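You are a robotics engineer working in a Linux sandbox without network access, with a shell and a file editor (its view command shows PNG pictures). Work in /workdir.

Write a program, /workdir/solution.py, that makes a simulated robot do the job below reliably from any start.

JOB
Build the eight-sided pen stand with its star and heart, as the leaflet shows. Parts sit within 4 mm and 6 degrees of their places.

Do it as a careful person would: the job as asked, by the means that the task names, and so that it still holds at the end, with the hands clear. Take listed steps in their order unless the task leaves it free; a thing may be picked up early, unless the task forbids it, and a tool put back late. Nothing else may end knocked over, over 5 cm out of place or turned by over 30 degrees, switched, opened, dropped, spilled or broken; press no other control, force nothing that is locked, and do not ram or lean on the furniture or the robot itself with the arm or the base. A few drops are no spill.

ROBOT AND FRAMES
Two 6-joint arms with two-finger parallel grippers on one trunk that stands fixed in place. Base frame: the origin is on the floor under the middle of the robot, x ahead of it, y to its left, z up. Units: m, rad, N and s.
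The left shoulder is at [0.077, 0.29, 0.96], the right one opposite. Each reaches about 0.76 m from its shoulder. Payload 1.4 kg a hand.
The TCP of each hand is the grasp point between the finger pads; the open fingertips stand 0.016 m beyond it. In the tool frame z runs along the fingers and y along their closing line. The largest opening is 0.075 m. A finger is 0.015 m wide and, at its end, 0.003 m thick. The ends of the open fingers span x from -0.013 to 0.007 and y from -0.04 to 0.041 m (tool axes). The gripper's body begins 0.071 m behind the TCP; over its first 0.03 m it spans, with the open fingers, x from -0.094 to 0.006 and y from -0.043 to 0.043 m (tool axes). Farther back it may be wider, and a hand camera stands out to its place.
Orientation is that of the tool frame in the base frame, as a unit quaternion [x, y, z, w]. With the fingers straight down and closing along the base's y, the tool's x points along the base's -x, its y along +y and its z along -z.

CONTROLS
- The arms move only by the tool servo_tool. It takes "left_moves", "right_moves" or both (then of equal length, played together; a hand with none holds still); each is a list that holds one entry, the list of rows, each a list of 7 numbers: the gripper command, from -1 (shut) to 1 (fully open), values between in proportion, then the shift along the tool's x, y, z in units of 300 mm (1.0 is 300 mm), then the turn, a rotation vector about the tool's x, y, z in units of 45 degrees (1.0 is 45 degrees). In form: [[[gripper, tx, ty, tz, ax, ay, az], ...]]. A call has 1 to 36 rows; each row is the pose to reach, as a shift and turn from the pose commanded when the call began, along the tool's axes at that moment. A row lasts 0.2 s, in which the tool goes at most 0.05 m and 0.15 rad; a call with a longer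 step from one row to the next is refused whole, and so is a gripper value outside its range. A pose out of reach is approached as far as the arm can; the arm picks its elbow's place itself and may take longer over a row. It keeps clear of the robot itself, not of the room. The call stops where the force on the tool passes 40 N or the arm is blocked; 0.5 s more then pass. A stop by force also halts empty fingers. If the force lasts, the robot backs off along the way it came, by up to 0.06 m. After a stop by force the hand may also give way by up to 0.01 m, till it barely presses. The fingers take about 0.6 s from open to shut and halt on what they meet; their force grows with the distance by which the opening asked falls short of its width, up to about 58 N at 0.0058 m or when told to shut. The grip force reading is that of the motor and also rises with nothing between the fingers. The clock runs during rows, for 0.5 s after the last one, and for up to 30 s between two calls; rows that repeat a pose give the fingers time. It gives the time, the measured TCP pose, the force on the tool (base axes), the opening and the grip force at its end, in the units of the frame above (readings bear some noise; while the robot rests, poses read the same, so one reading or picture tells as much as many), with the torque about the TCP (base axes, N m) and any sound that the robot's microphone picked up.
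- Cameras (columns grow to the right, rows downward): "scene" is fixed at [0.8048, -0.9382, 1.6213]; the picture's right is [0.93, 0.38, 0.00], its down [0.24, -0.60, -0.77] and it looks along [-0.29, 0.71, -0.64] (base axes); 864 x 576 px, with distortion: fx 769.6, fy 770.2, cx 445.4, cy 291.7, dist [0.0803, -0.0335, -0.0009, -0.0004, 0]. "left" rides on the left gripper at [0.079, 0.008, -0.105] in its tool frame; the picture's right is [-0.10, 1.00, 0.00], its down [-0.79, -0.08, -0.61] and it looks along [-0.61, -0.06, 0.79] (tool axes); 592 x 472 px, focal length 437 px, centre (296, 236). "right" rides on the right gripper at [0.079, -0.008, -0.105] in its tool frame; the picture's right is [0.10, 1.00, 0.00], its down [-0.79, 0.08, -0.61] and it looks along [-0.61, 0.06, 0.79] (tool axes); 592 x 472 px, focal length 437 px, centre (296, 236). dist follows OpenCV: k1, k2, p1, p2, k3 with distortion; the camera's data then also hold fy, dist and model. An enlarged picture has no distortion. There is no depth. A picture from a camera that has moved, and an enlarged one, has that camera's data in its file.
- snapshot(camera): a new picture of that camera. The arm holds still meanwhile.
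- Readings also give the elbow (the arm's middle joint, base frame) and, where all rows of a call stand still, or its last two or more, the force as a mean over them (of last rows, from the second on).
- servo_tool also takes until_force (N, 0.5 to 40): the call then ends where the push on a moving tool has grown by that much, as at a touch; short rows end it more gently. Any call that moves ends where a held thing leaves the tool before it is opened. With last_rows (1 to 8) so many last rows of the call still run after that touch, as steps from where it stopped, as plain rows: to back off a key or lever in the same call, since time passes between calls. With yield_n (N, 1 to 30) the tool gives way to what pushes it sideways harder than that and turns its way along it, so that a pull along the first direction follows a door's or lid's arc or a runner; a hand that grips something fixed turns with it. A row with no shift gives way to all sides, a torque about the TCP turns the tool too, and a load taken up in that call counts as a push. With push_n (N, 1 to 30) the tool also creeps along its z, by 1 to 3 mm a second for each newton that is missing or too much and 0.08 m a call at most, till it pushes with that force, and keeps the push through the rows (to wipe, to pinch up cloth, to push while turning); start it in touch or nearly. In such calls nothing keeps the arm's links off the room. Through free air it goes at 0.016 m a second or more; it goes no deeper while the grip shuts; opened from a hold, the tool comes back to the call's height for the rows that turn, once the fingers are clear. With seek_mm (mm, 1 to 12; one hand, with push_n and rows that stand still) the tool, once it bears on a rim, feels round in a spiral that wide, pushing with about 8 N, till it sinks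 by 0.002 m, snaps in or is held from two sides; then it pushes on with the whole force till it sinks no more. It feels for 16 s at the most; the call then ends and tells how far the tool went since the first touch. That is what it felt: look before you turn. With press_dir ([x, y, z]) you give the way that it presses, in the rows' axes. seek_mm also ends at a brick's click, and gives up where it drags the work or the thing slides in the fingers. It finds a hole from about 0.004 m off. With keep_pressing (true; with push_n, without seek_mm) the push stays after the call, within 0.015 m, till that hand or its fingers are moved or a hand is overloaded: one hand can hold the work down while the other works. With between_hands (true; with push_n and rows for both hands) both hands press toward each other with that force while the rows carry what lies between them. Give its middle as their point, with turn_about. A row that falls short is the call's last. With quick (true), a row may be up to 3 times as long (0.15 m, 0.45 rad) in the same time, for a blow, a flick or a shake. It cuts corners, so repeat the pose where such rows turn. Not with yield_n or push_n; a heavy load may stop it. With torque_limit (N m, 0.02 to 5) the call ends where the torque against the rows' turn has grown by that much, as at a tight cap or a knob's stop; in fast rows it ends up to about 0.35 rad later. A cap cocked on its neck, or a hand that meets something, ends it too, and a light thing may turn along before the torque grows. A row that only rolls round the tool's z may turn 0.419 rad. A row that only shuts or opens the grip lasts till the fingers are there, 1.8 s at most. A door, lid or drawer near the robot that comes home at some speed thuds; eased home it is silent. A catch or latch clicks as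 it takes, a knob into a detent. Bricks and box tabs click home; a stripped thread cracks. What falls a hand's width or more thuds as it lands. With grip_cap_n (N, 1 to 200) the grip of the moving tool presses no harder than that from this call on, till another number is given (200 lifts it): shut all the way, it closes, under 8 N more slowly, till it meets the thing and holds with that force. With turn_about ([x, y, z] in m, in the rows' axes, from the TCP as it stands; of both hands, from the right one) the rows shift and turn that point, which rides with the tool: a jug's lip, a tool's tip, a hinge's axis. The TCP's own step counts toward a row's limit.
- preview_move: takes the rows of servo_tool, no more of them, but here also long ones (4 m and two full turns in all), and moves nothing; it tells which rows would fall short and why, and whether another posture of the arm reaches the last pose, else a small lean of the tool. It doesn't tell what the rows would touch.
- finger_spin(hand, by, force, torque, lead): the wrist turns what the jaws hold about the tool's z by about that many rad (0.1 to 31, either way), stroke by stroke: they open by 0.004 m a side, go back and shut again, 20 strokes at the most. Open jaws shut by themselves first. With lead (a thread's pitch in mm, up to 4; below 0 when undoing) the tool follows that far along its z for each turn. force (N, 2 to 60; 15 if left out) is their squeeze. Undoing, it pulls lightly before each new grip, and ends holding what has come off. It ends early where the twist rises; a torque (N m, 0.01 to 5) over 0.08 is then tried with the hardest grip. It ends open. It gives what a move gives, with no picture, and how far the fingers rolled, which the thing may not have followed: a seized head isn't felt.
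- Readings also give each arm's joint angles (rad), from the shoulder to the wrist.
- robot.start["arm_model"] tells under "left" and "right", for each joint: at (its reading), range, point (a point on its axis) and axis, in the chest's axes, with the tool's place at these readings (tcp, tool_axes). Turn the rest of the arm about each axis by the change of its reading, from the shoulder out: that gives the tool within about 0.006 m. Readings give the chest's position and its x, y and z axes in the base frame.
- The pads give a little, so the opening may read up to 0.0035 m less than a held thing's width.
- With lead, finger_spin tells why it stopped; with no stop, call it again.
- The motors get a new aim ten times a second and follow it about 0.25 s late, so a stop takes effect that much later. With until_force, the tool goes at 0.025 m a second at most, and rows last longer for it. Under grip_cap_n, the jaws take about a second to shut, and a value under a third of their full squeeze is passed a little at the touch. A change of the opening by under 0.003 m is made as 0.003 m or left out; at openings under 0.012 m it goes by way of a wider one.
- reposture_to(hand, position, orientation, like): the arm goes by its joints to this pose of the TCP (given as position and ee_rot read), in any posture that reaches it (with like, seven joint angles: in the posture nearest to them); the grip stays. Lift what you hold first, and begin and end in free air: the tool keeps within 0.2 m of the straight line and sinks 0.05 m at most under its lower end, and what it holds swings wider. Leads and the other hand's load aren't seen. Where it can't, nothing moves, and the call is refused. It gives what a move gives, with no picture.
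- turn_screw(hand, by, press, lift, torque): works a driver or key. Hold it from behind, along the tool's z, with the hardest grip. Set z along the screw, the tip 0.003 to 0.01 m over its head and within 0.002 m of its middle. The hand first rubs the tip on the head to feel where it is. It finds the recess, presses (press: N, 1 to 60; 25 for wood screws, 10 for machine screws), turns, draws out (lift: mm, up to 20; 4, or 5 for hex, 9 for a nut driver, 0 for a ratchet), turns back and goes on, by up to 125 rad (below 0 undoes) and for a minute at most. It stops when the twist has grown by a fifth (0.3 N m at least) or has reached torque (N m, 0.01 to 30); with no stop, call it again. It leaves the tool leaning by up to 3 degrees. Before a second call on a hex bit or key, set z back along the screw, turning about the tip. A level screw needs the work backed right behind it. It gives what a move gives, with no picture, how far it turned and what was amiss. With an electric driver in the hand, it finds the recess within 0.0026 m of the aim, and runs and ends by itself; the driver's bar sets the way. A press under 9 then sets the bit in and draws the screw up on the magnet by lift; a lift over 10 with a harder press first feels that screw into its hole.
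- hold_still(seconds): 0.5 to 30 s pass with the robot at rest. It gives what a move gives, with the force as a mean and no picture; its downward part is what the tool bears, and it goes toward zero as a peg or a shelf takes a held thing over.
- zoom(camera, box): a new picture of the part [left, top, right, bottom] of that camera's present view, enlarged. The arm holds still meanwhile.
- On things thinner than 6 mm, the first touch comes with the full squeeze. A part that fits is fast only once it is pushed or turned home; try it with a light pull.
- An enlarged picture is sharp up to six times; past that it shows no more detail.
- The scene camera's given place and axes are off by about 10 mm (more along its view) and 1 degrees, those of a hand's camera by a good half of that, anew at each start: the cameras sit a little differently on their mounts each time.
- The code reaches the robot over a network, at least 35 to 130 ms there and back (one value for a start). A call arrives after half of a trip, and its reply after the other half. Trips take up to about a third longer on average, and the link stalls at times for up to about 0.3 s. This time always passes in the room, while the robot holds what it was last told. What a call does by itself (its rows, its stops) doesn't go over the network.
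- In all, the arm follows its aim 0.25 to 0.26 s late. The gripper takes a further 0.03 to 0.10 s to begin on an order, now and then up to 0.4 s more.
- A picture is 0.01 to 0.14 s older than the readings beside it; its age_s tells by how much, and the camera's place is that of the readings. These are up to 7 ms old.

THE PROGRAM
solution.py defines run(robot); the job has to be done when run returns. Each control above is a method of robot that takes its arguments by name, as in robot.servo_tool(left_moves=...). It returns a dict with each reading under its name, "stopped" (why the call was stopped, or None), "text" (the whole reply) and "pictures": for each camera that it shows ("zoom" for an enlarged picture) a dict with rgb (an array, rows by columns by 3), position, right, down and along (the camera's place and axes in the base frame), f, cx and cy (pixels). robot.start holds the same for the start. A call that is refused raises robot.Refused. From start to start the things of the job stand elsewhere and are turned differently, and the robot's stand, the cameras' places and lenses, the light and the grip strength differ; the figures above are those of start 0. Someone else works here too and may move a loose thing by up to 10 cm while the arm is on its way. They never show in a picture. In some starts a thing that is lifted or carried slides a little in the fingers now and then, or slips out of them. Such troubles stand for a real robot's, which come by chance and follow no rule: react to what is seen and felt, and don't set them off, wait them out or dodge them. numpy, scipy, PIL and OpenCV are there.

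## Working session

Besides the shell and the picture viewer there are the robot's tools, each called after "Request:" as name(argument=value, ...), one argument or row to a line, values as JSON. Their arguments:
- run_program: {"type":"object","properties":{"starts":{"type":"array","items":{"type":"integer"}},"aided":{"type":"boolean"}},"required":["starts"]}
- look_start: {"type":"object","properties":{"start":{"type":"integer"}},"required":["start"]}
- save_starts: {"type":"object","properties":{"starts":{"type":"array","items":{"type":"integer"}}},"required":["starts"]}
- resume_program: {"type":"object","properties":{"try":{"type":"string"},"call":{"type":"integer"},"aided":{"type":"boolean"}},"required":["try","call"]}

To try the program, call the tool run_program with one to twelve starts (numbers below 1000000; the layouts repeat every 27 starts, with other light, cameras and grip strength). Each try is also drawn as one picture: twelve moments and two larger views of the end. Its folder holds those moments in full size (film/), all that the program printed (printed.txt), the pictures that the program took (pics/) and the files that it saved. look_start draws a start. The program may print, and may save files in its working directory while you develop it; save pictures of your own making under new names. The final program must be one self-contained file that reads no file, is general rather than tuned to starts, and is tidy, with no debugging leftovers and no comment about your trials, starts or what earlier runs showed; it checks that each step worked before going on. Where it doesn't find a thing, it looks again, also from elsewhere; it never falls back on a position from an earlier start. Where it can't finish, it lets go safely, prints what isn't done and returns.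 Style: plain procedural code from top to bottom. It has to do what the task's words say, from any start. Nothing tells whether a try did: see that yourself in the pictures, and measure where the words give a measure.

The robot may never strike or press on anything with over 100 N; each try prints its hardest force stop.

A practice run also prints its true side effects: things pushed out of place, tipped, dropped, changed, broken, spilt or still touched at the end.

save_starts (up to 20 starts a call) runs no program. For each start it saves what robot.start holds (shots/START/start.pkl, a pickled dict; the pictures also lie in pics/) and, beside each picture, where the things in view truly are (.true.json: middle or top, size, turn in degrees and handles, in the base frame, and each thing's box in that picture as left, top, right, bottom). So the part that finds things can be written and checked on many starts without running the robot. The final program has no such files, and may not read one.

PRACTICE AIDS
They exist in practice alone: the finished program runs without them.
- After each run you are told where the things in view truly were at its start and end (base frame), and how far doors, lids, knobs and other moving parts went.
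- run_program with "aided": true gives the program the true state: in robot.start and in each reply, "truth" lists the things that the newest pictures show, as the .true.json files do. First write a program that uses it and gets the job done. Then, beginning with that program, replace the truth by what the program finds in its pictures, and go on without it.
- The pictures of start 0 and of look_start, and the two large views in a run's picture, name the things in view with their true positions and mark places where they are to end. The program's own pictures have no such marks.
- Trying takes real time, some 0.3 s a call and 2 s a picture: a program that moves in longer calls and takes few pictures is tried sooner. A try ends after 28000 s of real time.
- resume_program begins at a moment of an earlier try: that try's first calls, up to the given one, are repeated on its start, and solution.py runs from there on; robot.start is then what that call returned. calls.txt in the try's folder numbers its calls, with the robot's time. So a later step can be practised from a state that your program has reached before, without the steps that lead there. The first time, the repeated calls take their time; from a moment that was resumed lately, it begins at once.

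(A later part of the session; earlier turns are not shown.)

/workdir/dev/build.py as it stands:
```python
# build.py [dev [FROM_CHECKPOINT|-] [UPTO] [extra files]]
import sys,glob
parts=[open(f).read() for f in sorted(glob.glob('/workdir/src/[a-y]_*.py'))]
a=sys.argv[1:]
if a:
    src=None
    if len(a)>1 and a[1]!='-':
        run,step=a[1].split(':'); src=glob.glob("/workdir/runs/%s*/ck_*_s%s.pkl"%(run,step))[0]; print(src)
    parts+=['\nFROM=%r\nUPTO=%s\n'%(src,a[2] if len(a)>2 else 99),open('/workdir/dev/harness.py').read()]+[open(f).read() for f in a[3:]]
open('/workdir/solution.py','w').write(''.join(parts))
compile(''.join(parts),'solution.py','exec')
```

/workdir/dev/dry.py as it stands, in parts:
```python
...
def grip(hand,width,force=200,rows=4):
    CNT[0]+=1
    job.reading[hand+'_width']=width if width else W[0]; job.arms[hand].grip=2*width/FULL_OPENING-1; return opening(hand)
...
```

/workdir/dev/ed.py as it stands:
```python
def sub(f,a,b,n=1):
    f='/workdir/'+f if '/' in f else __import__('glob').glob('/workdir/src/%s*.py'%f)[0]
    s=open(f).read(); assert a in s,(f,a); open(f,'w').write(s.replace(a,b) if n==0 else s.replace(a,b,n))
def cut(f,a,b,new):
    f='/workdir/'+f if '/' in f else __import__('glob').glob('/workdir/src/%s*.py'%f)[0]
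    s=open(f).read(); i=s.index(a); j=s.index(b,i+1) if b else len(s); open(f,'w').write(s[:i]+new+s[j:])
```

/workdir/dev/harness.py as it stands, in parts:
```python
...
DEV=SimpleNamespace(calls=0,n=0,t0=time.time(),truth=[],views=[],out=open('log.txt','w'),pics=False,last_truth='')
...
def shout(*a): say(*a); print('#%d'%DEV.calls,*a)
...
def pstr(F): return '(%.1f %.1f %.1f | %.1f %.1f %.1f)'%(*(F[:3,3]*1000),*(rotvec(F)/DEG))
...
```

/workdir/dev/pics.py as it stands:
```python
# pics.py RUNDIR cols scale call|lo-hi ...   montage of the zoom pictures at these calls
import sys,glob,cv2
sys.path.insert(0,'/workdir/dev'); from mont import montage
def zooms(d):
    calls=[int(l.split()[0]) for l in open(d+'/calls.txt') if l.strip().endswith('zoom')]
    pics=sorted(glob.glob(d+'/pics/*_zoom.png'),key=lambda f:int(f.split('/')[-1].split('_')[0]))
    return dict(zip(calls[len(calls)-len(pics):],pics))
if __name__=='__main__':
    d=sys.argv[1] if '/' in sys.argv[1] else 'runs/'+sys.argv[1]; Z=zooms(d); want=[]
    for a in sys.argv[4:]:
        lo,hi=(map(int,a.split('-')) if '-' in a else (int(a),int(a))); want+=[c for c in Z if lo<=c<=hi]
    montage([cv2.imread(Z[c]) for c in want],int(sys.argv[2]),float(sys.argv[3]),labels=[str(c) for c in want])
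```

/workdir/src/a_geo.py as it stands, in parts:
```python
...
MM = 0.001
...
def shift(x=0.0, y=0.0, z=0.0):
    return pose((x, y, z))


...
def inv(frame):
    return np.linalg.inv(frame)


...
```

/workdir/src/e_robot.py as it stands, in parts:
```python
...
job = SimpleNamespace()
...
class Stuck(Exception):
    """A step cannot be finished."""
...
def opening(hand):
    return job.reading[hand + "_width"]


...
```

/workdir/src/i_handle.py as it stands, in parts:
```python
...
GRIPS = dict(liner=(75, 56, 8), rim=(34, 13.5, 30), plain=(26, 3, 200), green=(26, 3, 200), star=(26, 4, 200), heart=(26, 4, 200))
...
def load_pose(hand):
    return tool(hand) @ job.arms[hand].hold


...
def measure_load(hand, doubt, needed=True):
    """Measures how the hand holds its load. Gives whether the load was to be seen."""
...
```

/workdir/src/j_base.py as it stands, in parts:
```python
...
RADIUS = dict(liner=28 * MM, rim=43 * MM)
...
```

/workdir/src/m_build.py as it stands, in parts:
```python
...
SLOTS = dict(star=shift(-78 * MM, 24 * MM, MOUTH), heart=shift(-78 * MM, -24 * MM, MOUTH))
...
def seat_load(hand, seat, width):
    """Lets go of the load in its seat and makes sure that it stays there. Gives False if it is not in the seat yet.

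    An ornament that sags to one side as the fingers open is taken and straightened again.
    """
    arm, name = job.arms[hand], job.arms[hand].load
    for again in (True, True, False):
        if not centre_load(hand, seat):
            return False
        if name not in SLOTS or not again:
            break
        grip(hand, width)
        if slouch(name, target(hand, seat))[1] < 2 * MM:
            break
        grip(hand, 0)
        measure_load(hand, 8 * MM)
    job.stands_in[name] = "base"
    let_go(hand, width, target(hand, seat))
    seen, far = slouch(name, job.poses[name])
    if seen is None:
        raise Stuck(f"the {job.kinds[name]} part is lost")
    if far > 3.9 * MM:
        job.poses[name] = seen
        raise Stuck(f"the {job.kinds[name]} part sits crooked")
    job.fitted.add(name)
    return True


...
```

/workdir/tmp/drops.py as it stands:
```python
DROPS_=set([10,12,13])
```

```bash
cd /workdir && sed 's/measure.*change/m/' runs/034_start54/log.txt | cut -c1-150; python3 dev/build.py dev 033_start58:11 12
```

```text
#389 ===== 11 the rim is on 410s
#392   refit base True 0.98 (0.0 0.0 -0.0 | -0.0 0.0 -0.1)
#393   refit rim True 0.92 (-0.0 -0.0 -0.0 | -0.0 0.0 0.1)
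#394   refit rim True 0.92 (-0.0 0.0 -0.0 | -0.0 0.0 -0.1)
#398   refit rim True 0.89 (0.0 0.0 -0.0 | -0.0 0.0 -0.0)
#400   pinch rim  tilt 45 off -25 width 0.0123 (1.2 1.7 0.7 | -0.3 -0.1 0.1)
#404   m (0.3 -0.7 -2.7 | -0.3 0.1 0.1) err [ 0.6 -0.2 -1.6] at (0.8 0.9 35.1 | 0.1 0.4 0.1)
#408   m (0.4 0.7 0.3 | -0.0 0.1 0.1) err [-0.  -0.5 -1.1] at (-0.1 2.9 18.6 | 0.2 0.4 0.3)
#408     offset [-0.1  2.9 18.6] F [ 0.7 -0.3 -0.4]
#411   m (0.4 0.2 0.3 | -0.1 -0.1 -0.0) err [-0.3 -0.2 -0.8] at (-0.1 -0.5 19.9 | -0.0 0.0 0.2)
#411     offset [-0.1 -0.5 19.9] F [-0.1 -0.2 -0.3]
#416     offset [-0.9 -2.9  5.2] F [1.9 2.4 0.6]
#416     offset [-0.9 -2.9  5.2] F [1.9 2.4 0.6]
#419   m (-0.5 -1.3 0.6 | -0.0 0.1 0.0) err [ 0.2 -0.  -1.2] at (-0.7 -2.3 -0.5 | -0.2 -0.0 -0.2)
#419     offset [-0.7 -2.3 -0.5] F [-1.6 -1.8  0.3]
#421   outside False
#423   m (0.1 0.0 -0.0 | -0.0 0.0 0.0) err [ 0.3  0.  -1.2] at (-0.6 -2.3 -0.5 | -0.2 -0.0 -0.1)
#423     offset [-0.6 -2.3 -0.5] F [-1.6 -1.8  0.3]
#426   m (-0.1 -0.4 -0.3 | -0.0 0.1 0.0) err [ 0.6 -0.1 -1.1] at (-0.1 -1.0 -0.4 | -0.1 0.1 0.0)
#426     offset [-0.1 -1.  -0.4] F [-0.9 -2.1  0.3]
#430   confirm rim [96.8 93.1 93.9] (0.8 -3.0 -0.4 | -0.2 0.1 0.3) err [ 0.3 -0.5 -1.1]
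#432 TRUTH cali r1 a-82 z30 t0, eiri r3 a-34 z117 t0, plst r31 a0 z14 t0, grst r30 a45 z14 t2, plst r32 a-89 z14 t0, grst r33 a-45 z14 t1, plst r30 a9
#432 REGROUP
#433 TRUTH cali r1 a-82 z30 t0, eiri r3 a-34 z117 t0, plst r31 a0 z14 t0, grst r30 a45 z14 t2, plst r32 a-89 z14 t0, grst r33 a-45 z14 t1, plst r30 a9
#433 FINAL 10 parts; off: ['eiri r3 a-34 z117 t0']
#433 end 477s
/workdir/runs/033_start58/ck_406_s11.pkl
```

Request:
resume_program(
  try="033_start58",
  call=406,
  aided=true,
)

```text
start 58: the program ran to its end; ended at 766 s after 49 calls; force stops 0; side effects: none; picture: runs/035_start58/film.png
truly, at the start (base frame, m): pen stand base middle [0.642, -0.039, 0.76], turned -132.0 degrees; card liner middle [0.778, -0.102, 0.776], turned -32.0 degrees; eight-sided rim middle [0.672, -0.201, 0.749], turned -4.0 degrees; card star middle [0.539, 0.214, 0.814], turned -45.0 degrees; card heart middle [0.58, 0.171, 0.784], turned -45.0 degrees; plain stave middle [0.408, 0.077, 0.803], turned -45.0 degrees; green stave middle [0.44, 0.11, 0.803], turned -45.0 degrees; plain stave middle [0.479, 0.072, 0.803], turned -45.0 degrees; green stave middle [0.447, 0.039, 0.803], turned -45.0 degrees; plain stave middle [0.511, 0.105, 0.803], turned -45.0 degrees; green stave middle [0.473, 0.143, 0.803], turned -45.0 degrees; plain stave middle [0.505, 0.176, 0.803], turned -45.0 degrees; green stave middle [0.543, 0.138, 0.803], turned -45.0 degrees; stave holder middle [0.49, 0.122, 0.75], turned -45.0 degrees
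truly, at the end (base frame, m): pen stand base middle [0.555, -0.014, 0.76], turned 17.0 degrees; card liner middle [0.579, -0.007, 0.806], turned -151.0 degrees; eight-sided rim middle [0.58, -0.005, 0.866], turned 18.0 degrees; card star middle [0.539, 0.216, 0.814], turned -45.0 degrees; card heart middle [0.579, 0.172, 0.784], turned -45.0 degrees; plain stave middle [0.608, 0.002, 0.811], turned -72.0 degrees; green stave middle [0.594, 0.02, 0.811], turned -27.0 degrees; plain stave middle [0.589, -0.036, 0.811], turned -163.0 degrees; green stave middle [0.607, -0.02, 0.811], turned -117.0 degrees; plain stave middle [0.57, 0.023, 0.811], turned -162.0 degrees; green stave middle [0.566, -0.034, 0.811], turned -27.0 degrees; plain stave middle [0.55, -0.016, 0.811], turned -72.0 degrees; green stave middle [0.553, 0.007, 0.811], turned -117.0 degrees; stave holder middle [0.489, 0.124, 0.75], turned -45.0 degrees
#455 FINAL 10 parts; off: []
#455 end 540s
```

```bash
cd /workdir; sed 's/measure.*change/m/' runs/035_start58/log.txt | grep -v "offset\|refit" | cut -c1-150; python3 dev/pics.py 034_start54 4 0.62 425 426 429 430
```

```text
#406 ===== 11 the rim is on 453s
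#418   pinch rim  tilt 45 off -17 width 0.012 (-4.3 2.6 -0.1 | -0.3 -0.8 0.0)
#422   m (2.5 -1.4 -2.8 | -0.4 0.2 -0.1) err [ 0.4 -0.5 -1.2] at (1.2 -1.5 33.5 | -0.5 0.9 -0.1)
#426   m (-0.2 2.0 0.7 | 0.0 -0.1 0.1) err [ 0.5 -0.2 -1.8] at (-1.8 1.9 18.9 | -0.1 0.3 0.3)
#430   m (0.1 0.4 -0.1 | 0.0 0.1 0.0) err [ 0.6  0.4 -1.3] at (-0.4 0.0 19.4 | -0.2 0.1 -0.1)
#438   m (0.9 -2.2 0.8 | -0.1 -0.3 0.0) err [ 0.3 -0.2 -1.2] at (2.0 -2.4 0.5 | -0.1 -0.7 -0.1)
#440   outside False
#442   m (0.0 0.0 -0.0 | -0.0 -0.0 0.0) err [ 0.3 -0.2 -1.2] at (2.0 -2.4 0.5 | -0.1 -0.7 -0.1)
#445   m (-0.3 -0.5 0.0 | -0.1 0.0 -0.0) err [ 0.6 -0.3 -1.1] at (-1.4 -0.3 -0.4 | 0.1 0.2 -0.1)
#448   m (0.0 0.6 -0.1 | -0.0 -0.0 0.0) err [ 0.  -0.2 -1.4] at (0.6 1.1 0.3 | 0.0 -0.1 0.0)
#452   confirm rim [98.4 92.7 94.4] (1.1 1.2 -0.4 | -0.2 0.1 -0.0) err [ 0.5 -0.1 -1.1]
#454 TRUTH cali r1 a-162 z30 t0, eiri r1 a67 z117 t0, plst r29 a-0 z14 t2, grst r30 a45 z14 t2, plst r31 a-90 z14 t0, grst r30 a-44 z14 t1, plst r31 a
#454 REGROUP
#455 TRUTH cali r1 a-162 z30 t0, eiri r1 a67 z117 t0, plst r29 a-0 z14 t2, grst r30 a45 z14 t2, plst r31 a-90 z14 t0, grst r30 a-44 z14 t1, plst r31 a
#455 FINAL 10 parts; off: []
#455 end 540s
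```

View /workdir/tmp/m.png

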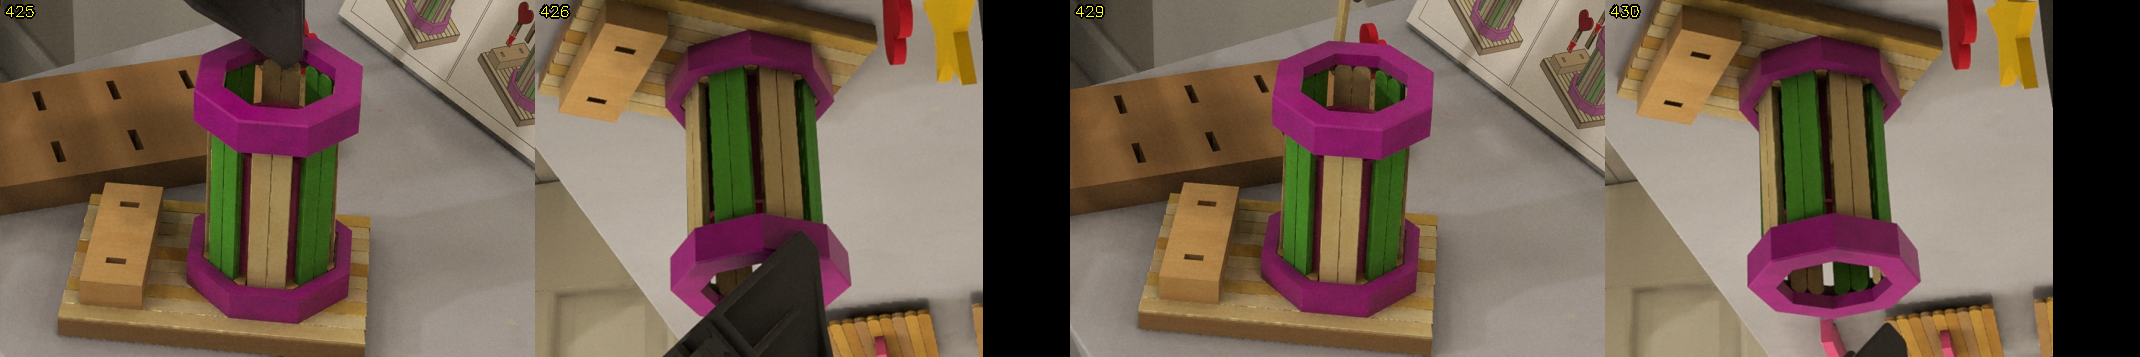

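```bash
cd /workdir && cat > tmp/e.py <<'EOF'
exec(open('dev/ed.py').read())
sub('m_','''    An ornament that sags to one side as the fingers open is taken and straightened again.''','''    An ornament or a rim that sags to one side as the fingers open is taken and straightened again.''')
sub('m_','''if name not in SLOTS or not again:''','''if name not in (*SLOTS, "rim") or not again:''')
sub('m_','''        grip(hand, 0)
        measure_load(hand, 8 * MM)''','''        grip(hand, 0, GRIPS[name][2])
        measure_load(hand, 8 * MM)''')
EOF
python3 tmp/e.py; cat tmp/force_drop.py; grep -H "STOP" runs/0{2,3}*/log.txt | cut -c1-170 | head -20; cat src/g_look.py
```

```text
DROPS=DROPS_
_travel=travel
def travel(hand,goal,*a):
    _travel(hand,goal,*a)
    if hand=='left' and job.arms[hand].load and DEV.step in DROPS and sys._getframe(1).f_code.co_name=='insert':
        DROPS.discard(DEV.step); grip('left',0.02); grip('left',0); raise Stuck('forced drop')
runs/022_start9/log.txt:#414 STOP stopped in row 27 (left hand): the held thing left the tool; the commanded pose is now the measured one
runs/024_start12/log.txt:#206 STOP stopped in row 25 (left hand): the held thing left the tool; the commanded pose is now the measured one
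runs/024_start6/log.txt:#454 STOP stopped in row 4 (left hand): the arm was blocked (hand on something outside); the commanded pose is now the measured one
runs/025_start19/log.txt:#370 STOP stopped in row 28 (left hand): the held thing left the tool; the commanded pose is now the measured one


# ---------------------------------------------------------------- looking, and learning the arms' errors

FINGERTIPS = np.array([(4.5, -39.5, 16), (4.5, 40.5, 16)]) * MM
CLEAR_RAY = np.array([-np.sin(21 * DEG), 0, np.cos(21 * DEG)])
LEVEL = [0.02, 0.02, 1e-6, 1e-5, 1e-5, 10 * DEG]
KEY_COLOUR = dict(holder=WOOD, base=MAGENTA, rim=MAGENTA, liner=PINK, plain=PALE, green=GREEN, star=YELLOW, heart=RED)
PERIOD = dict(holder=2 * np.pi, base=2 * np.pi, rim=45 * DEG, liner=1 * DEG, plain=np.pi, green=np.pi, star=np.pi, heart=np.pi)


def camera_pose(camera):
    if camera == "scene":
        return job.scene_camera
    arm = job.arms[camera]
    return tool(camera) @ true_mount(arm.mount, arm.errors)


def look(camera, points=None, margin=0.0):
    """A view of these points with a margin (m) round them, or of all that the camera sees."""
    whole = dict(job.lenses[camera], camera=camera_pose(camera))
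    low, high = np.zeros(2), whole["size"].astype(float)
    if points is not None:
        pixels = np.clip(project(whole, points), low, high)
        pad = 6 + margin * whole["f"] / np.linalg.norm(np.mean(points, 0) - whole["camera"][:3, 3])
        half = high * np.clip(((np.ptp(pixels, axis=0) + 2 * pad) / high).max(), 1 / 6, 1) / 2
        middle = np.clip((pixels.min(0) + pixels.max(0)) / 2, half, high - half)
        low, high = middle - half, middle + half
    reply = call("zoom", camera=camera, box=[int(round(x)) for x in (*low, *high)])
    return dict(make_view(reply["pictures"]["zoom"], whole["white"]), camera=camera_pose(camera))


def view_pose(hand, target, heading, tilt, distance):
    """A tool pose from which the hand's camera sees the target clear of the fingers."""
    frame = hand_pose(target, heading, tilt)
    return frame @ pose(-job.arms[hand].mount[:3, 3] - distance * CLEAR_RAY)


def calibrate(hand):
    """Fits the arm's errors to where its camera was seen to be, and to where it sees its own fingertips."""
    arm = job.arms[hand]

    def misfits(errors):
        mount = true_mount(arm.mount, errors)
        found = [errors / ERROR_SPREAD]
        for q, camera, point in arm.sightings:
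            slip = true_tool(hand, q, errors) @ mount @ inv(camera)
            found += [(carry(slip, point) - point) / MM, rotvec(slip) / (0.4 * DEG)]
        if arm.tips is not None:
            seen = carry(inv(mount), FINGERTIPS)
            found.append((seen[:, :2] / seen[:, 2:] - arm.tips).ravel() / 0.002)
        return np.concatenate(found)

    arm.errors = least_squares(misfits, arm.errors, x_scale=ERROR_SPREAD, loss="soft_l1", f_scale=2.0, max_nfev=8).x


def find_fingertips(hand, view):
    """Where the open fingers end in the hand's own picture, as directions; None if they don't stand out."""
    own = dict(view, camera=true_mount(job.arms[hand].mount, job.arms[hand].errors))
    _, patches = cv2.connectedComponents((view["classes"] == DARK).astype(np.uint8))
    tips = []
    for tip in FINGERTIPS:
        column, row = project(own, tip + (-10 * MM, 0.2 * tip[1], -40 * MM)).astype(int)
        rows, columns = np.nonzero((patches == patches[row, column]) & (patches > 0))
        near = np.abs(columns - project(own, tip)[0]) < 50
        if not near.any():
            return None
        top = near & (rows <= rows[near].min() + 1)
        tips.append((columns[top].mean(), rows[near].min()))
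        if np.ptp(columns[top]) > 12 or np.linalg.norm(tips[-1] - project(own, tip)) > 60:
            return None
    return (np.array(tips) - view["centre"]) / view["f"]


def sight(hand, view, names, doubt):
    """Learns from a hand's view of things whose places are known. Gives whether they matched."""
    things = things_of(names)
    if aim_camera(view, things, things_of(standing(*names)), doubt) < 0.4:
        return False
    points = points_of(things)
    point = points[within(view, project(view, points))].mean(0)
    arm = job.arms[hand]
    arm.sightings = arm.sightings[:6] + arm.sightings[6:][-12:] + [(joints(hand), view["camera"], point)]
    calibrate(hand)
    return True


def learn_arm(hand, names):
    """Views the things from several sides to learn the arm's errors."""
    arm = job.arms[hand]
    target = np.mean([job.poses[name][:3, 3] for name in names[:2]], 0) + 0.04 * UP
    tips = []
    for swing, tilt, distance in ((0, 10, 0.33), (50, 15, 0.33), (25, 30, 0.36), (-25, 25, 0.36), (-55, 5, 0.33), (0, 25, 0.31)):
        goals = [view_pose(hand, target, bearing(hand, target) + swing * DEG, (tilt + more) * DEG, distance) for more in (0, 10, -10, 20, -20)]
        goals = [goal for goal in goals if joints_for(hand, goal)[1] > 0.01 and clearances(hand, [goal], FULL_OPENING)[0] > 0.045]
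        if not goals:
            continue
        travel(hand, goals[0])
        view = look(hand)
        tips += [found for found in [find_fingertips(hand, view)] if found is not None]
        arm.tips = np.median(tips, 0) if tips else None
        sight(hand, view, names, 0.03 if arm.sightings else 0.06)
    if len(arm.sightings) < 3 or arm.tips is None:
        raise Stuck(f"the {hand} camera does not make out the parts")


def displace(names, motion):
    for name in names:
        job.poses[name] = motion @ job.poses[name]


def refit(name, doubt, spread=LEVEL):
    """Measures a thing on the table, and what stands in it, near its last known place. Gives whether it is there."""
    names = group_of(name)
    things, others = things_of(names), things_of(standing(*names))
    view = look("scene", points_of(things), doubt + 0.01)
    step = slide_level(view, things, others, doubt)[0] if doubt > 4 * MM else np.eye(4)
    things = moved(step, things)
    if name == "base":
        things, others = things[:1], others + things[1:]
    motion, share = fit([view], things, others, reaches_for(min(doubt, 0.015)), spread)
    if share > 0.5:
        displace(names, motion @ step)
    return share > 0.5


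def find(name, spread=LEVEL):
    """Searches for a thing, and what stands in it, through one camera after another. Gives whether it is found."""
    names = group_of(name)
    before = {member: job.poses[member] for member in names}
    for camera in job.lenses:
        for guess in search(look(camera), things_of(names), things_of(standing(*names)), KEY_COLOUR[name], PERIOD[name])[:3]:
            displace(names, guess)
            if refit(name, 0.015 if camera == "scene" else 0.04, spread):
                return True
            job.poses.update(before)
    return False


def locate(name):
    """Makes sure of where a thing on the table is."""
    if not refit(name, 0.02) and not find(name):
        raise Stuck(f"the {name} is not to be seen")
```

```bash
cd /workdir && cat > tmp/force_drop.py <<'EOF'

DEV.drops=None
_play=play
def play(hand,path):
    f=sys._getframe(1)
    if DEV.drops is None:
        DEV.rng=np.random.default_rng(int(abs(job.robot.start['left_position'][0])*1e4)+int(abs(job.robot.start['right_position'][1])*1e4))
        DEV.drops=set(DROPS_ or DEV.rng.choice([3,4,5,6,7,8,9,10,12,13],3,replace=False).tolist()); shout('DROPS',sorted(DEV.drops))
    if job.arms[hand].load and DEV.step in DEV.drops and f.f_code.co_name=='travel' and f.f_back.f_code.co_name in('insert','lower_onto'):
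        DEV.drops.discard(DEV.step); k=int(len(path)*DEV.rng.uniform(0.55,1))+1; _play(hand,path[:k])
        shout('DROP',job.arms[hand].load,k,len(path),pstr(inv(job.poses['base'])@load_pose(hand))); grip(hand,opening(hand)+0.017); grip(hand,0); raise Stuck('forced drop')
    _play(hand,path)
_attempt=attempt
def attempt(step,arguments):
    if _attempt(step,arguments) or step not in(fit_stave,fit_ornament): return True
    shout('NOT RECOVERED',DEV.step); _attempt(finish,())
    for n in job.holds:
        if n not in job.fitted and n not in RADIUS: job.fitted.add(n); job.stands_in.pop(n,None); job.poses[n]=shift(2,2,0)
    return True
EOF
echo "DROPS_=[]" > tmp/drops.py; python3 dev/build.py dev - 99 tmp/drops.py tmp/force_drop.py
```

```text
(no output)
```

Request:
run_program(
  starts=[86,82,84,90,93,96],
  aided=true,
)

```text
start 86: the program ran to its end; ended at 1040 s after 647 calls; force stops 0; side effects: ps stave5 on the floor; picture: runs/036_start86/film.png
truly, at the start (base frame, m): pen stand base middle [0.626, -0.047, 0.76], turned -36.0 degrees; card liner middle [0.659, -0.221, 0.776], turned 112.0 degrees; eight-sided rim middle [0.532, -0.141, 0.749], turned -144.0 degrees; card star middle [0.505, 0.106, 0.814], turned -46.0 degrees; card heart middle [0.546, 0.062, 0.784], turned -46.0 degrees; plain stave middle [0.372, -0.028, 0.803], turned -46.0 degrees; green stave middle [0.405, 0.004, 0.803], turned -46.0 degrees; plain stave middle [0.443, -0.034, 0.803], turned -46.0 degrees; green stave middle [0.41, -0.066, 0.803], turned -46.0 degrees; plain stave middle [0.476, -0.002, 0.803], turned -46.0 degrees; green stave middle [0.438, 0.037, 0.803], turned -46.0 degrees; plain stave middle [0.471, 0.069, 0.803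], turned -46.0 degrees; green stave middle [0.509, 0.03, 0.803], turned -46.0 degrees; stave holder middle [0.455, 0.015, 0.75], turned -46.0 degrees
truly, at the end (base frame, m): pen stand base middle [0.521, -0.116, 0.76], turned 9.0 degrees; card liner middle [0.546, -0.112, 0.806], turned 88.0 degrees; eight-sided rim middle [0.546, -0.111, 0.866], turned -171.0 degrees; card star middle [0.463, -0.101, 0.823], turned 9.0 degrees; card heart middle [0.474, -0.149, 0.792], turned 9.0 degrees; plain stave middle [0.552, -0.142, 0.811], turned -171.0 degrees; green stave middle [0.564, -0.087, 0.811], turned -36.0 degrees; plain stave middle [0.576, -0.106, 0.811], turned -80.0 degrees; green stave middle [0.572, -0.13, 0.811], turned -126.0 degrees; plain stave middle [0.516, -0.117, 0.811], turned -81.0 degrees; green stave middle [0.136, -0.267, 0.002], turned -13.0 degrees; plain stave middle [0.542, -0.081, 0.811], turned -170.0 degrees; green stave middle [0.521, -0.094, 0.811], turned 54.0 degrees; stave holder middle [0.455, 0.02, 0.75], turned -46.0 degrees
#0 DROPS [6, 8, 10]
#212 DROP stave 7 25 26 (6.8 62.9 58.3 | 8.6 -3.0 -179.7)
#214 Trouble: forced drop
#321 DROP stave 3 22 25 (-35.1 52.8 86.2 | 6.4 0.1 -134.7)
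#323 Trouble: forced drop
#425 DROP stave 6 21 28 (-58.7 -26.4 167.7 | 4.1 4.4 -45.2)
#427 Trouble: forced drop
#440 Trouble: the green part is lost
#450 Trouble: the green part is lost
#460 Trouble: the green part is lost
#460 NOT RECOVERED 10
#647 FINAL 11 parts; off: ['cast r84 a164 z13 t2']
#647 end 1000s

start 82: the program ran to its end; ended at 1605 s after 908 calls; force stops 0; side effects: none; picture: runs/036_start82/film.png
truly, at the start (base frame, m): pen stand base middle [0.602, 0.042, 0.76], turned 148.0 degrees; card liner middle [0.475, -0.044, 0.776], turned 60.0 degrees; eight-sided rim middle [0.642, -0.255, 0.749], turned 18.0 degrees; card star middle [0.462, 0.165, 0.814], turned -45.0 degrees; card heart middle [0.503, 0.121, 0.784], turned -45.0 degrees; plain stave middle [0.33, 0.029, 0.803], turned -45.0 degrees; green stave middle [0.363, 0.062, 0.803], turned -45.0 degrees; plain stave middle [0.401, 0.024, 0.803], turned -45.0 degrees; green stave middle [0.368, -0.009, 0.803], turned -45.0 degrees; plain stave middle [0.433, 0.056, 0.803], turned -45.0 degrees; green stave middle [0.395, 0.094, 0.803], turned -45.0 degrees; plain stave middle [0.428, 0.127, 0.803], turned -45.0 degrees; green stave middle [0.466, 0.089, 0.803], turned -45.0 degrees; stave holder middle [0.412, 0.073, 0.75], turned -45.0 degrees
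truly, at the end (base frame, m): pen stand base middle [0.504, -0.033, 0.76], turned 11.0 degrees; card liner middle [0.529, -0.029, 0.806], turned -67.0 degrees; eight-sided rim middle [0.531, -0.028, 0.866], turned 12.0 degrees; card star middle [0.458, 0.17, 0.814], turned -45.0 degrees; card heart middle [0.459, -0.068, 0.792], turned 11.0 degrees; plain stave middle [0.559, -0.022, 0.811], turned -78.0 degrees; green stave middle [0.546, -0.003, 0.811], turned 147.0 degrees; plain stave middle [0.536, -0.059, 0.811], turned -169.0 degrees; green stave middle [0.573, 0.117, 0.742], turned 51.0 degrees; plain stave middle [0.524, 0.002, 0.811], turned -168.0 degrees; green stave middle [0.401, 0.099, 0.803], turned -45.0 degrees; plain stave middle [0.5, -0.034, 0.811], turned -78.0 degrees; green stave middle [0.504, -0.012, 0.811], turned -123.0 degrees; stave holder middle [0.416, 0.076, 0.75], turned -45.0 degrees; pen stand leaflet middle [0.711, 0.202, 0.873], turned -45.0 degrees
#0 DROPS [6, 7, 9]
#222 DROP stave 7 20 26 (-59.1 34.6 138.4 | 6.3 2.7 -90.1)
#224 Trouble: forced drop
#317 DROP stave 0 22 26 (54.9 -28.6 108.8 | 4.5 4.5 -135.1)
#319 Trouble: forced drop
#344 Trouble: the green part is lost
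#366 Trouble: the green part is lost
#388 Trouble: the green part is lost
#388 NOT RECOVERED 7
#444 DROP stave 5 19 27 (19.8 65.7 176.3 | -0.2 5.0 -45.3)
#446 Trouble: forced drop
#519 Trouble: the holder is not where it was
#594 Trouble: the fallen green part cannot be taken up
#659 Trouble: the fallen green part cannot be taken up
#726 Trouble: the fallen green part cannot be taken up
#726 NOT RECOVERED 10
#787 Trouble: the holder is not to be seen
#801 Trouble: the holder is not to be seen
#819 Trouble: the holder is not where it was
#854 Trouble: the holder is not to be seen
#854 NOT RECOVERED 12
#908 FINAL 9 parts; off: ['cahe r81 a-161 z14 t1']
#908 end 1523s

start 84: the program ran to its end; ended at 861 s after 622 calls; force stops 0; side effects: ps stave4 on the floor; ps star on the floor; ps heart on the floor; picture: runs/036_start84/film.png
truly, at the start (base frame, m): pen stand base middle [0.534, -0.013, 0.76], turned 27.0 degrees; card liner middle [0.685, -0.08, 0.776], turned 29.0 degrees; eight-sided rim middle [0.618, -0.198, 0.749], turned 109.0 degrees; card star middle [0.459, 0.18, 0.814], turned -44.0 degrees; card heart middle [0.501, 0.137, 0.784], turned -44.0 degrees; plain stave middle [0.33, 0.042, 0.803], turned -44.0 degrees; green stave middle [0.362, 0.075, 0.803], turned -44.0 degrees; plain stave middle [0.401, 0.038, 0.803], turned -44.0 degrees; green stave middle [0.369, 0.005, 0.803], turned -44.0 degrees; plain stave middle [0.432, 0.071, 0.803], turned -44.0 degrees; green stave middle [0.394, 0.109, 0.803], turned -44.0 degrees; plain stave middle [0.425, 0.142, 0.803], turned -44.0 degrees; green stave middle [0.464, 0.104, 0.803], turned -44.0 degrees; stave holder middle [0.411, 0.088, 0.75], turned -44.0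 degrees
truly, at the end (base frame, m): pen stand base middle [0.502, -0.026, 0.76], turned 14.0 degrees; card liner middle [0.526, -0.02, 0.806], turned 3.0 degrees; eight-sided rim middle [0.528, -0.02, 0.866], turned 104.0 degrees; card star middle [0.211, -0.205, 0.002], turned -50.0 degrees; card heart middle [0.531, -0.056, 0.013], turned 104.0 degrees; plain stave middle [0.534, -0.049, 0.811], turned -166.0 degrees; green stave middle [0.543, 0.006, 0.811], turned -31.0 degrees; plain stave middle [0.556, -0.013, 0.811], turned -76.0 degrees; green stave middle [0.552, -0.036, 0.811], turned -121.0 degrees; plain stave middle [0.503, 0.008, 0.002], turned 169.0 degrees; green stave middle [0.511, -0.047, 0.811], turned -31.0 degrees; plain stave middle [0.52, 0.01, 0.811], turned -166.0 degrees; green stave middle [0.5, -0.004, 0.811], turned -121.0 degrees; stave holder middle [0.41, 0.089, 0.75], turned -44.0 degrees
#0 DROPS [4, 12, 13]
#45 Trouble: the right hand missed the base
#140 DROP stave 2 17 18 (-63.9 1.6 61.3 | 5.7 2.4 -90.1)
#142 Trouble: forced drop
#168 Trouble: the plain part is lost
#190 Trouble: the plain part is lost
#212 Trouble: the plain part is lost
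#212 NOT RECOVERED 4
#522 DROP star 19 22 (-77.5 -7.7 90.9 | 2.4 -9.8 -0.4)
#524 Trouble: forced drop
#532 Trouble: the star part is lost
#536 Trouble: the star part is lost
#540 Trouble: the star part is lost
#540 NOT RECOVERED 12
#550 DROP heart 22 35 (-78.4 -5.6 170.6 | 4.3 -4.1 -6.3)
#552 Trouble: forced drop
#577 Trouble: the heart part is lost
#599 Trouble: the heart part is lost
#621 Trouble: the heart part is lost
#621 NOT RECOVERED 13
#622 FINAL 11 parts; off: ['cahe r36 a-98 z-755 t77', 'plst r37 a117 z-740 t90']
#622 end 884s

start 90: the program ran to its end; ended at 1252 s after 668 calls; force stops 0; side effects: none; picture: runs/036_start90/film.png
truly, at the start (base frame, m): pen stand base middle [0.637, 0.027, 0.76], turned 40.0 degrees; card liner middle [0.511, -0.076, 0.776], turned 21.0 degrees; eight-sided rim middle [0.734, -0.084, 0.749], turned 47.0 degrees; card star middle [0.525, 0.209, 0.814], turned -37.0 degrees; card heart middle [0.571, 0.172, 0.784], turned -37.0 degrees; plain stave middle [0.414, 0.056, 0.803], turned -37.0 degrees; green stave middle [0.441, 0.093, 0.803], turned -37.0 degrees; plain stave middle [0.484, 0.061, 0.803], turned -37.0 degrees; green stave middle [0.457, 0.024, 0.803], turned -37.0 degrees; plain stave middle [0.512, 0.097, 0.803], turned -37.0 degrees; green stave middle [0.469, 0.13, 0.803], turned -37.0 degrees; plain stave middle [0.496, 0.167, 0.803], turned -37.0 degrees; green stave middle [0.54, 0.134, 0.803], turned -37.0 degrees; stave holder middle [0.489, 0.111, 0.75], turned -37.0 degrees
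truly, at the end (base frame, m): pen stand base middle [0.567, -0.013, 0.76], turned 19.0 degrees; card liner middle [0.59, -0.004, 0.806], turned -15.0 degrees; eight-sided rim middle [0.591, -0.003, 0.866], turned 64.0 degrees; card star middle [0.51, -0.007, 0.822], turned 19.0 degrees; card heart middle [0.526, -0.052, 0.792], turned 18.0 degrees; plain stave middle [0.601, -0.032, 0.811], turned -161.0 degrees; green stave middle [0.623, 0.136, 0.742], turned 12.0 degrees; plain stave middle [0.619, 0.006, 0.811], turned 109.0 degrees; green stave middle [0.618, -0.017, 0.811], turned -116.0 degrees; plain stave middle [0.561, -0.015, 0.811], turned -71.0 degrees; green stave middle [0.568, 0.062, 0.742], turned 108.0 degrees; plain stave middle [0.58, 0.025, 0.811], turned -161.0 degrees; green stave middle [0.563, 0.009, 0.811], turned -116.0 degrees; stave holder middle [0.489, 0.117, 0.75], turned -37.0 degrees
#0 DROPS [3, 9, 10]
#105 DROP stave 1 20 20 (65.5 8.7 47.5 | 3.3 6.4 -89.6)
#107 Trouble: forced drop
#436 DROP stave 5 27 27 (41.1 47.0 57.9 | 0.2 5.7 -44.9)
#438 Trouble: forced drop
#453 Trouble: the left hand missed the green part
#468 Trouble: the left hand missed the green part
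#483 Trouble: the left hand missed the green part
#483 NOT RECOVERED 9
#498 DROP stave 6 17 28 (-45.2 1.5 187.7 | 3.4 3.7 -46.8)
#500 Trouble: forced drop
#514 Trouble: the left hand missed the green part
#529 Trouble: the left hand missed the green part
#544 Trouble: the left hand missed the green part
#544 NOT RECOVERED 10
#668 FINAL 11 parts; off: ['plst r29 a2 z14 t2', 'grst r29 a-44 z14 t2', 'grst r71 a91 z0 t90']
#668 end 1037s

start 93: the program ran to its end; ended at 625 s after 385 calls; force stops 0; side effects: ps stave7 is still touched; picture: runs/036_start93/film.png
truly, at the start (base frame, m): pen stand base middle [0.467, -0.109, 0.76], turned -135.0 degrees; card liner middle [0.583, -0.016, 0.776], turned 145.0 degrees; eight-sided rim middle [0.723, -0.273, 0.749], turned -109.0 degrees; card star middle [0.45, 0.111, 0.814], turned -42.0 degrees; card heart middle [0.493, 0.069, 0.784], turned -42.0 degrees; plain stave middle [0.325, -0.032, 0.803], turned -42.0 degrees; green stave middle [0.356, 0.003, 0.803], turned -42.0 degrees; plain stave middle [0.396, -0.033, 0.803], turned -42.0 degrees; green stave middle [0.365, -0.068, 0.803], turned -42.0 degrees; plain stave middle [0.427, 0.001, 0.803], turned -42.0 degrees; green stave middle [0.387, 0.037, 0.803], turned -42.0 degrees; plain stave middle [0.418, 0.071, 0.803], turned -42.0 degrees; green stave middle [0.458, 0.035, 0.803], turned -42.0 degrees; stave holder middle [0.405, 0.017, 0.75], turned -42.0 degrees; pen stand leaflet middle [0.723, 0.098, 0.873], turned -50.0 degrees
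truly, at the end (base frame, m): pen stand base middle [0.521, -0.085, 0.76], turned 93.0 degrees; card liner middle [0.52, -0.059, 0.806], turned 96.0 degrees; eight-sided rim middle [0.723, -0.273, 0.749], turned -109.0 degrees; card star middle [0.45, 0.112, 0.814], turned -42.0 degrees; card heart middle [0.492, 0.07, 0.784], turned -42.0 degrees; plain stave middle [0.44, 0.068, 0.762], turned -137.0 degrees; green stave middle [0.356, 0.004, 0.803], turned -42.0 degrees; plain stave middle [0.551, -0.057, 0.811], turned -86.0 degrees; green stave middle [0.541, -0.035, 0.811], turned -42.0 degrees; plain stave middle [0.489, -0.061, 0.811], turned -87.0 degrees; green stave middle [0.387, 0.038, 0.803], turned -42.0 degrees; plain stave middle [0.522, -0.092, 0.811], turned 3.0 degrees; green stave middle [0.371, 0.043, 0.978], turned -90.0 degrees; stave holder middle [0.405, 0.017, 0.75], turned -42.0 degrees; pen stand leaflet middle [0.723, 0.098, 0.873], turned -50.0 degrees
66 Trouble: the plain part is lost
#266 NOT RECOVERED 5
#350 DROP stave 3 16 24 (-14.8 72.1 171.8 | 6.1 0.1 -134.9)
#352 Trouble: forced drop
#377 Trouble: the left hand missed the green part
#378 Trouble: the left hand finds no free way
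#378 Trouble: the left hand finds no free way
#378 NOT RECOVERED 8
#378 Trouble: the left hand finds no free way
#378 Trouble: the left hand finds no free way
#378 Trouble: the left hand finds no free way
#378 Trouble: the left hand finds no free way
#379 Trouble: the left hand finds no free way
#379 Trouble: the left hand finds no free way
#379 Trouble: the left hand finds no free way
#379 Trouble: the left hand finds no free way
#379 NOT RECOVERED 9
#379 Trouble: the left hand finds no free way
#379 Trouble: the left hand finds no free way
#379 Trouble: the left hand finds no free way
#379 Trouble: the left hand finds no free way
#380 Trouble: the left hand finds no free way
#380 Trouble: the left hand finds no free way
#380 Trouble: the left hand finds no free way
#380 Trouble: the left hand finds no free way
#380 NOT RECOVERED 10
#380 Trouble: the left hand finds no free way
#380 Trouble: the left hand finds no free way
#380 Trouble: the left hand finds no free way
#380 Trouble: the left hand finds no free way
#380 Trouble: the left hand finds no free way
#380 Trouble: the left hand finds no free way
#380 Trouble: the left hand finds no free way
#380 Trouble: the left hand finds no free way
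#382 Trouble: the left hand cannot reach the star part
#382 Trouble: the left hand finds no free way
#382 Trouble: the left hand finds no free way
#382 Trouble: the left hand finds no free way
#382 NOT RECOVERED 12
#382 Trouble: the left hand finds no free way
#382 Trouble: the left hand finds no free way
#382 Trouble: the left hand finds no free way
#382 Trouble: the left hand finds no free way
#384 Trouble: the left hand cannot reach the heart part
#384 Trouble: the left hand finds no free way
#384 Trouble: the left hand finds no free way
#384 Trouble: the left hand finds no free way
#384 NOT RECOVERED 13
#384 Trouble: the left hand finds no free way
#384 Trouble: the left hand finds no free way
#384 Trouble: the left hand finds no free way
#384 Trouble: the left hand finds no free way
#384 Trouble: the left hand finds no free way
#384 Trouble: the left hand finds no free way
#384 Trouble: the left hand finds no free way
#384 Trouble: the left hand finds no free way
#385 FINAL 5 parts; off: ['plst r33 a-179 z14 t3']
#385 end 597s

start 96: the program ran to its end; ended at 694 s after 339 calls; force stops 0; side effects: none; picture: runs/036_start96/film.png
truly, at the start (base frame, m): pen stand base middle [0.694, -0.094, 0.76], turned -36.0 degrees; card liner middle [0.67, -0.232, 0.776], turned -125.0 degrees; eight-sided rim middle [0.549, -0.133, 0.749], turned -31.0 degrees; card star middle [0.506, 0.165, 0.814], turned -40.0 degrees; card heart middle [0.55, 0.124, 0.784], turned -40.0 degrees; plain stave middle [0.386, 0.019, 0.803], turned -40.0 degrees; green stave middle [0.416, 0.054, 0.803], turned -40.0 degrees; plain stave middle [0.457, 0.019, 0.803], turned -40.0 degrees; green stave middle [0.427, -0.016, 0.803], turned -40.0 degrees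; plain stave middle [0.486, 0.054, 0.803], turned -40.0 degrees; green stave middle [0.445, 0.089, 0.803], turned -40.0 degrees; plain stave middle [0.475, 0.124, 0.803], turned -40.0 degrees; green stave middle [0.516, 0.089, 0.803], turned -40.0 degrees; stave holder middle [0.464, 0.069, 0.75], turned -40.0 degrees
truly, at the end (base frame, m): pen stand base middle [0.574, -0.184, 0.76], turned 3.0 degrees; card liner middle [0.599, -0.183, 0.806], turned -152.0 degrees; eight-sided rim middle [0.581, -0.277, 0.749], turned -40.0 degrees; card star middle [0.726, -0.027, 0.814], turned -86.0 degrees; card heart middle [0.724, -0.091, 0.784], turned -87.0 degrees; plain stave middle [0.538, -0.043, 0.803], turned -86.0 degrees; green stave middle [0.574, -0.047, 0.803], turned -87.0 degrees; plain stave middle [0.73, -0.127, 0.742], turned -87.0 degrees; green stave middle [0.541, -0.103, 0.803], turned -87.0 degrees; plain stave middle [0.668, -0.148, 0.754], turned -134.0 degrees; green stave middle [0.673, -0.099, 0.816], turned -71.0 degrees; plain stave middle [0.675, -0.034, 0.803], turned -86.0 degrees; green stave middle [0.679, -0.09, 0.803], turned -86.0 degrees
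36 Trouble: the fallen plain part cannot be taken up
#156 Trouble: the base is not where it was
#162 Trouble: the right hand gets no hold on the base
#162 NOT RECOVERED 3
#164 Trouble: the right hand gets no hold on the base
#166 Trouble: the right hand gets no hold on the base
#168 Trouble: the right hand gets no hold on the base
#170 Trouble: the right hand gets no hold on the base
#170 NOT RECOVERED 4
#172 Trouble: the right hand gets no hold on the base
#174 Trouble: the right hand gets no hold on the base
#176 Trouble: the right hand gets no hold on the base
#178 Trouble: the right hand gets no hold on the base
#178 NOT RECOVERED 5
#180 Trouble: the right hand gets no hold on the base
#182 Trouble: the right hand gets no hold on the base
#184 Trouble: the right hand gets no hold on the base
#186 Trouble: the right hand gets no hold on the base
#186 NOT RECOVERED 6
#188 Trouble: the right hand gets no hold on the base
#190 Trouble: the right hand gets no hold on the base
#192 Trouble: the right hand gets no hold on the base
#194 Trouble: the right hand gets no hold on the base
#194 NOT RECOVERED 7
#196 Trouble: the right hand gets no hold on the base
#198 Trouble: the right hand gets no hold on the base
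#200 Trouble: the right hand gets no hold on the base
#202 Trouble: the right hand gets no hold on the base
#202 NOT RECOVERED 8
#204 Trouble: the right hand gets no hold on the base
#206 Trouble: the right hand gets no hold on the base
#208 Trouble: the right hand gets no hold on the base
#210 Trouble: the right hand gets no hold on the base
#210 NOT RECOVERED 9
#212 Trouble: the right hand gets no hold on the base
#214 Trouble: the right hand gets no hold on the base
#216 Trouble: the right hand gets no hold on the base
#218 Trouble: the right hand gets no hold on the base
#218 NOT RECOVERED 10
#220 Trouble: the right hand gets no hold on the base
#222 Trouble: the right hand gets no hold on the base
#224 Trouble: the right hand gets no hold on the base
#226 Trouble: the right hand gets no hold on the base
#240 Trouble: the holder is not to be seen
#254 Trouble: the holder is not to be seen
#268 Trouble: the holder is not to be seen
#282 Trouble: the holder is not to be seen
#282 NOT RECOVERED 12
#296 Trouble: the holder is not to be seen
#310 Trouble: the holder is not to be seen
#324 Trouble: the holder is not to be seen
#338 Trouble: the holder is not to be seen
#338 NOT RECOVERED 13
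#339 FINAL 2 parts; off: ['plst r76 a24 z-1 t102']
#339 end 902s
```

```bash
cd /workdir && for s in 90 82 93 96; do echo "--- $s"; awk '/DROP /{f=1;n=0} /=====/{f=0} f' runs/036_start$s/log.txt | grep -E "DROP|fallen|edges|laid|passed|TROUBLE|STOP|pinch" | sed -E 's/array\(//g; s/ +/ /g; s/passed(.{0,14}).*/passed\1/' | cut -c1-165 | awk '{k=$0; sub(/^#[0-9]+/,"",k); if (k!=p) print; p=k}' | head -24; done; grep -B1 "TROUBLE" runs/036_start84/log.txt | head -2
```

```text
--- 90
#105 DROP stave 1 20 20 (65.5 8.7 47.5 | 3.3 6.4 -89.6)
#107 TROUBLE forced drop
#119 fallen stave 1 True [588.3 124.9 755.4] [-57.9 78. 23.6] up 0.97 ([0.588, 0.115, 0.756], 37.0, 76)
#126 edges left tilt 44 width 0.0187 (-0.0 12.1 45.3 | 106.7 -106.7 34.7)
#132 laid left 
#136 fallen stave 1 True [ 525.2 -115.3 741.8] [-75.8 65.2 -0.1] up 1.00 ([0.522, -0.124, 0.742], 48.0, 90)
#142 edges right tilt 24 width 0.0186 (-0.0 14.9 49.3 | 86.6 -86.6 56.2)
#153 passed 0.003 ([0.4, 
#436 DROP stave 5 27 27 (41.1 47.0 57.9 | 0.2 5.7 -44.9)
#438 TROUBLE forced drop
#447 fallen stave 5 True [622.5 145.9 741.9] [-21.4 97.7 0.4] up 1.00 ([0.623, 0.136, 0.742], 11.0, 90)
#453 edges left STUCK tilt 48 width 0.0 (-0.0 13.0 43.8 | 102.8 -102.8 39.5)
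#453 TROUBLE the left hand missed the green part
#462 fallen stave 5 True [622.5 146. 741.9] [-21.3 97.7 0.3] up 1.00 ([0.623, 0.136, 0.742], 11.0, 90)
#468 edges left STUCK tilt 48 width 0.0 (-0.0 13.0 43.8 | 102.8 -102.8 39.5)
#468 TROUBLE the left hand missed the green part
#477 fallen stave 5 True [622.5 145.9 742. ] [-21.3 97.7 0.3] up 1.00 ([0.623, 0.136, 0.742], 11.0, 90)
#483 edges left STUCK tilt 48 width 0.0 (-0.0 13.0 43.8 | 102.8 -102.8 39.5)
#483 TROUBLE the left hand missed the green part
#498 DROP stave 6 17 28 (-45.2 1.5 187.7 | 3.4 3.7 -46.8)
#500 TROUBLE forced drop
#508 fallen stave 6 True [622.7 146.2 741.8] [-21.6 97.6 0.2] up 1.00 ([0.623, 0.136, 0.742], 12.0, 90)
#514 edges left STUCK tilt 54 width 0.0 (-0.0 12.1 21.3 | 106.7 -106.7 34.7)
#514 TROUBLE the left hand missed the green part
--- 82
#222 DROP stave 7 20 26 (-59.1 34.6 138.4 | 6.3 2.7 -90.1)
#224 TROUBLE forced drop
#235 fallen stave 7 True [ 417.1 -105.3 741.5] [ 21.6 -97.6 0.1] up 1.00 ([0.406, -0.088, 0.742], -168.0, 90)
#241 edges right tilt 24 width 0.0185 (-0.0 14.9 70.7 | 51.3 51.3 -79.0)
#247 laid right 
#251 fallen stave 7 True [ 565. -157.2 741.4] [94.3 33.1 0.2] up 1.00 ([0.554, -0.139, 0.742], -70.0, 90)
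#258 edges right tilt 24 width 0.0185 (0.0 14.9 46.7 | 51.3 51.3 -79.0)
#270 passed 0.0029 ([ 0.4
#317 DROP stave 0 22 26 (54.9 -28.6 108.8 | 4.5 4.5 -135.1)
#319 TROUBLE forced drop
#344 fallen stave 0 False [379.2 -26.3 802.8] [ 3.3 3.3 99.9] up -0.05 ([0.362, 0.063, 0.803], -45.0, 3)
#344 TROUBLE the green part is lost
#366 fallen stave 0 False [379.2 -26.3 802.8] [ 3.3 3.3 99.9] up -0.05 ([0.362, 0.063, 0.803], -45.0, 3)
#366 TROUBLE the green part is lost
#388 fallen stave 0 False [379.2 -26.3 802.8] [ 3.3 3.3 99.9] up -0.05 ([0.362, 0.063, 0.803], -45.0, 3)
#388 TROUBLE the green part is lost
#444 DROP stave 5 19 27 (19.8 65.7 176.3 | -0.2 5.0 -45.3)
#446 TROUBLE forced drop
#457 fallen stave 5 True [514.1 83.5 765.7] [-99.9 4.9 0.1] up 1.00 ([0.503, 0.101, 0.766], 87.0, 90)
#464 edges right tilt 54 width 0.0185 (0.0 12.1 105.3 | 106.7 -106.7 34.7)
#470 laid right 
#474 fallen stave 5 True [ 548.8 -137.6 741.4] [-95.1 -30.8 -0.1] up 1.00 ([0.538, -0.12, 0.742], 108.0, 90)
#481 edges right tilt 24 width 0.0185 (-0.0 14.9 49.3 | 86.6 -86.6 56.2)
#492 passed 0.0029 ([0.6,
--- 93
#195 DROP stave 4 16 27 (40.1 50.3 179.3 | 2.5 4.6 -90.4)
#197 TROUBLE forced drop
#222 fallen stave 4 False [313.8 -36.1 802.8] [ 3.1 3.5 99.9] up -0.05 ([0.418, 0.072, 0.803], -43.0, 4)
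#222 TROUBLE the plain part is lost
#244 fallen stave 4 False [313.8 -36.1 802.8] [ 3.1 3.5 99.9] up -0.05 ([0.418, 0.072, 0.803], -43.0, 4)
#244 TROUBLE the plain part is lost
#266 fallen stave 4 False [313.8 -36.1 802.8] [ 3.1 3.5 99.9] up -0.05 ([0.418, 0.072, 0.803], -43.0, 4)
#266 TROUBLE the plain part is lost
#350 DROP stave 3 16 24 (-14.8 72.1 171.8 | 6.1 0.1 -134.9)
#352 TROUBLE forced drop
#363 fallen stave 3 True [387.3 -91.4 752.6] [-93.2 33. 14.8] up 0.99 ([0.398, -0.091, 0.757], -106.0, 75)
#370 edges right tilt 16 width 0.0191 (-0.0 14.9 49.3 | 86.6 -86.6 56.2)
#377 passed STUCK 0.0 ([0
#377 TROUBLE the left hand missed the green part
#378 TROUBLE the left hand finds no free way
--- 96
#125 DROP stave 1 20 20 (63.3 3.7 53.7 | 2.4 5.4 -89.9)
#127 TROUBLE forced drop
#136 fallen stave 1 True [420.6 102.7 759.5] [-86.9 -49.5 -1. ] up 1.00 ([0.475, 0.124, 0.803], -41.0, 3)
#136 TROUBLE the fallen plain part cannot be taken up
#141 fallen stave 1 True [418.9 94.9 760.8] [-83.8 -54.5 1.7] up 1.00 ([0.475, 0.124, 0.803], -41.0, 3)
#148 edges right tilt 35 width 0.0191 (-0.0 14.3 64.7 | 94.8 -94.8 48.3)
#154 laid right 
#156 fallen stave 1 STUCK [ 636.5 -109.5 742. ] [-94. -34.2 0. ] up 1.00 ([0.668, -0.148, 0.754], -134.0, 102)
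#156 TROUBLE the base is not where it was
#162 TROUBLE the right hand gets no hold on the base
#45   slid (31.6 -38.3 -0.0 | -0.0 0.0 -28.8)
#45 TROUBLE the right hand missed the base
```

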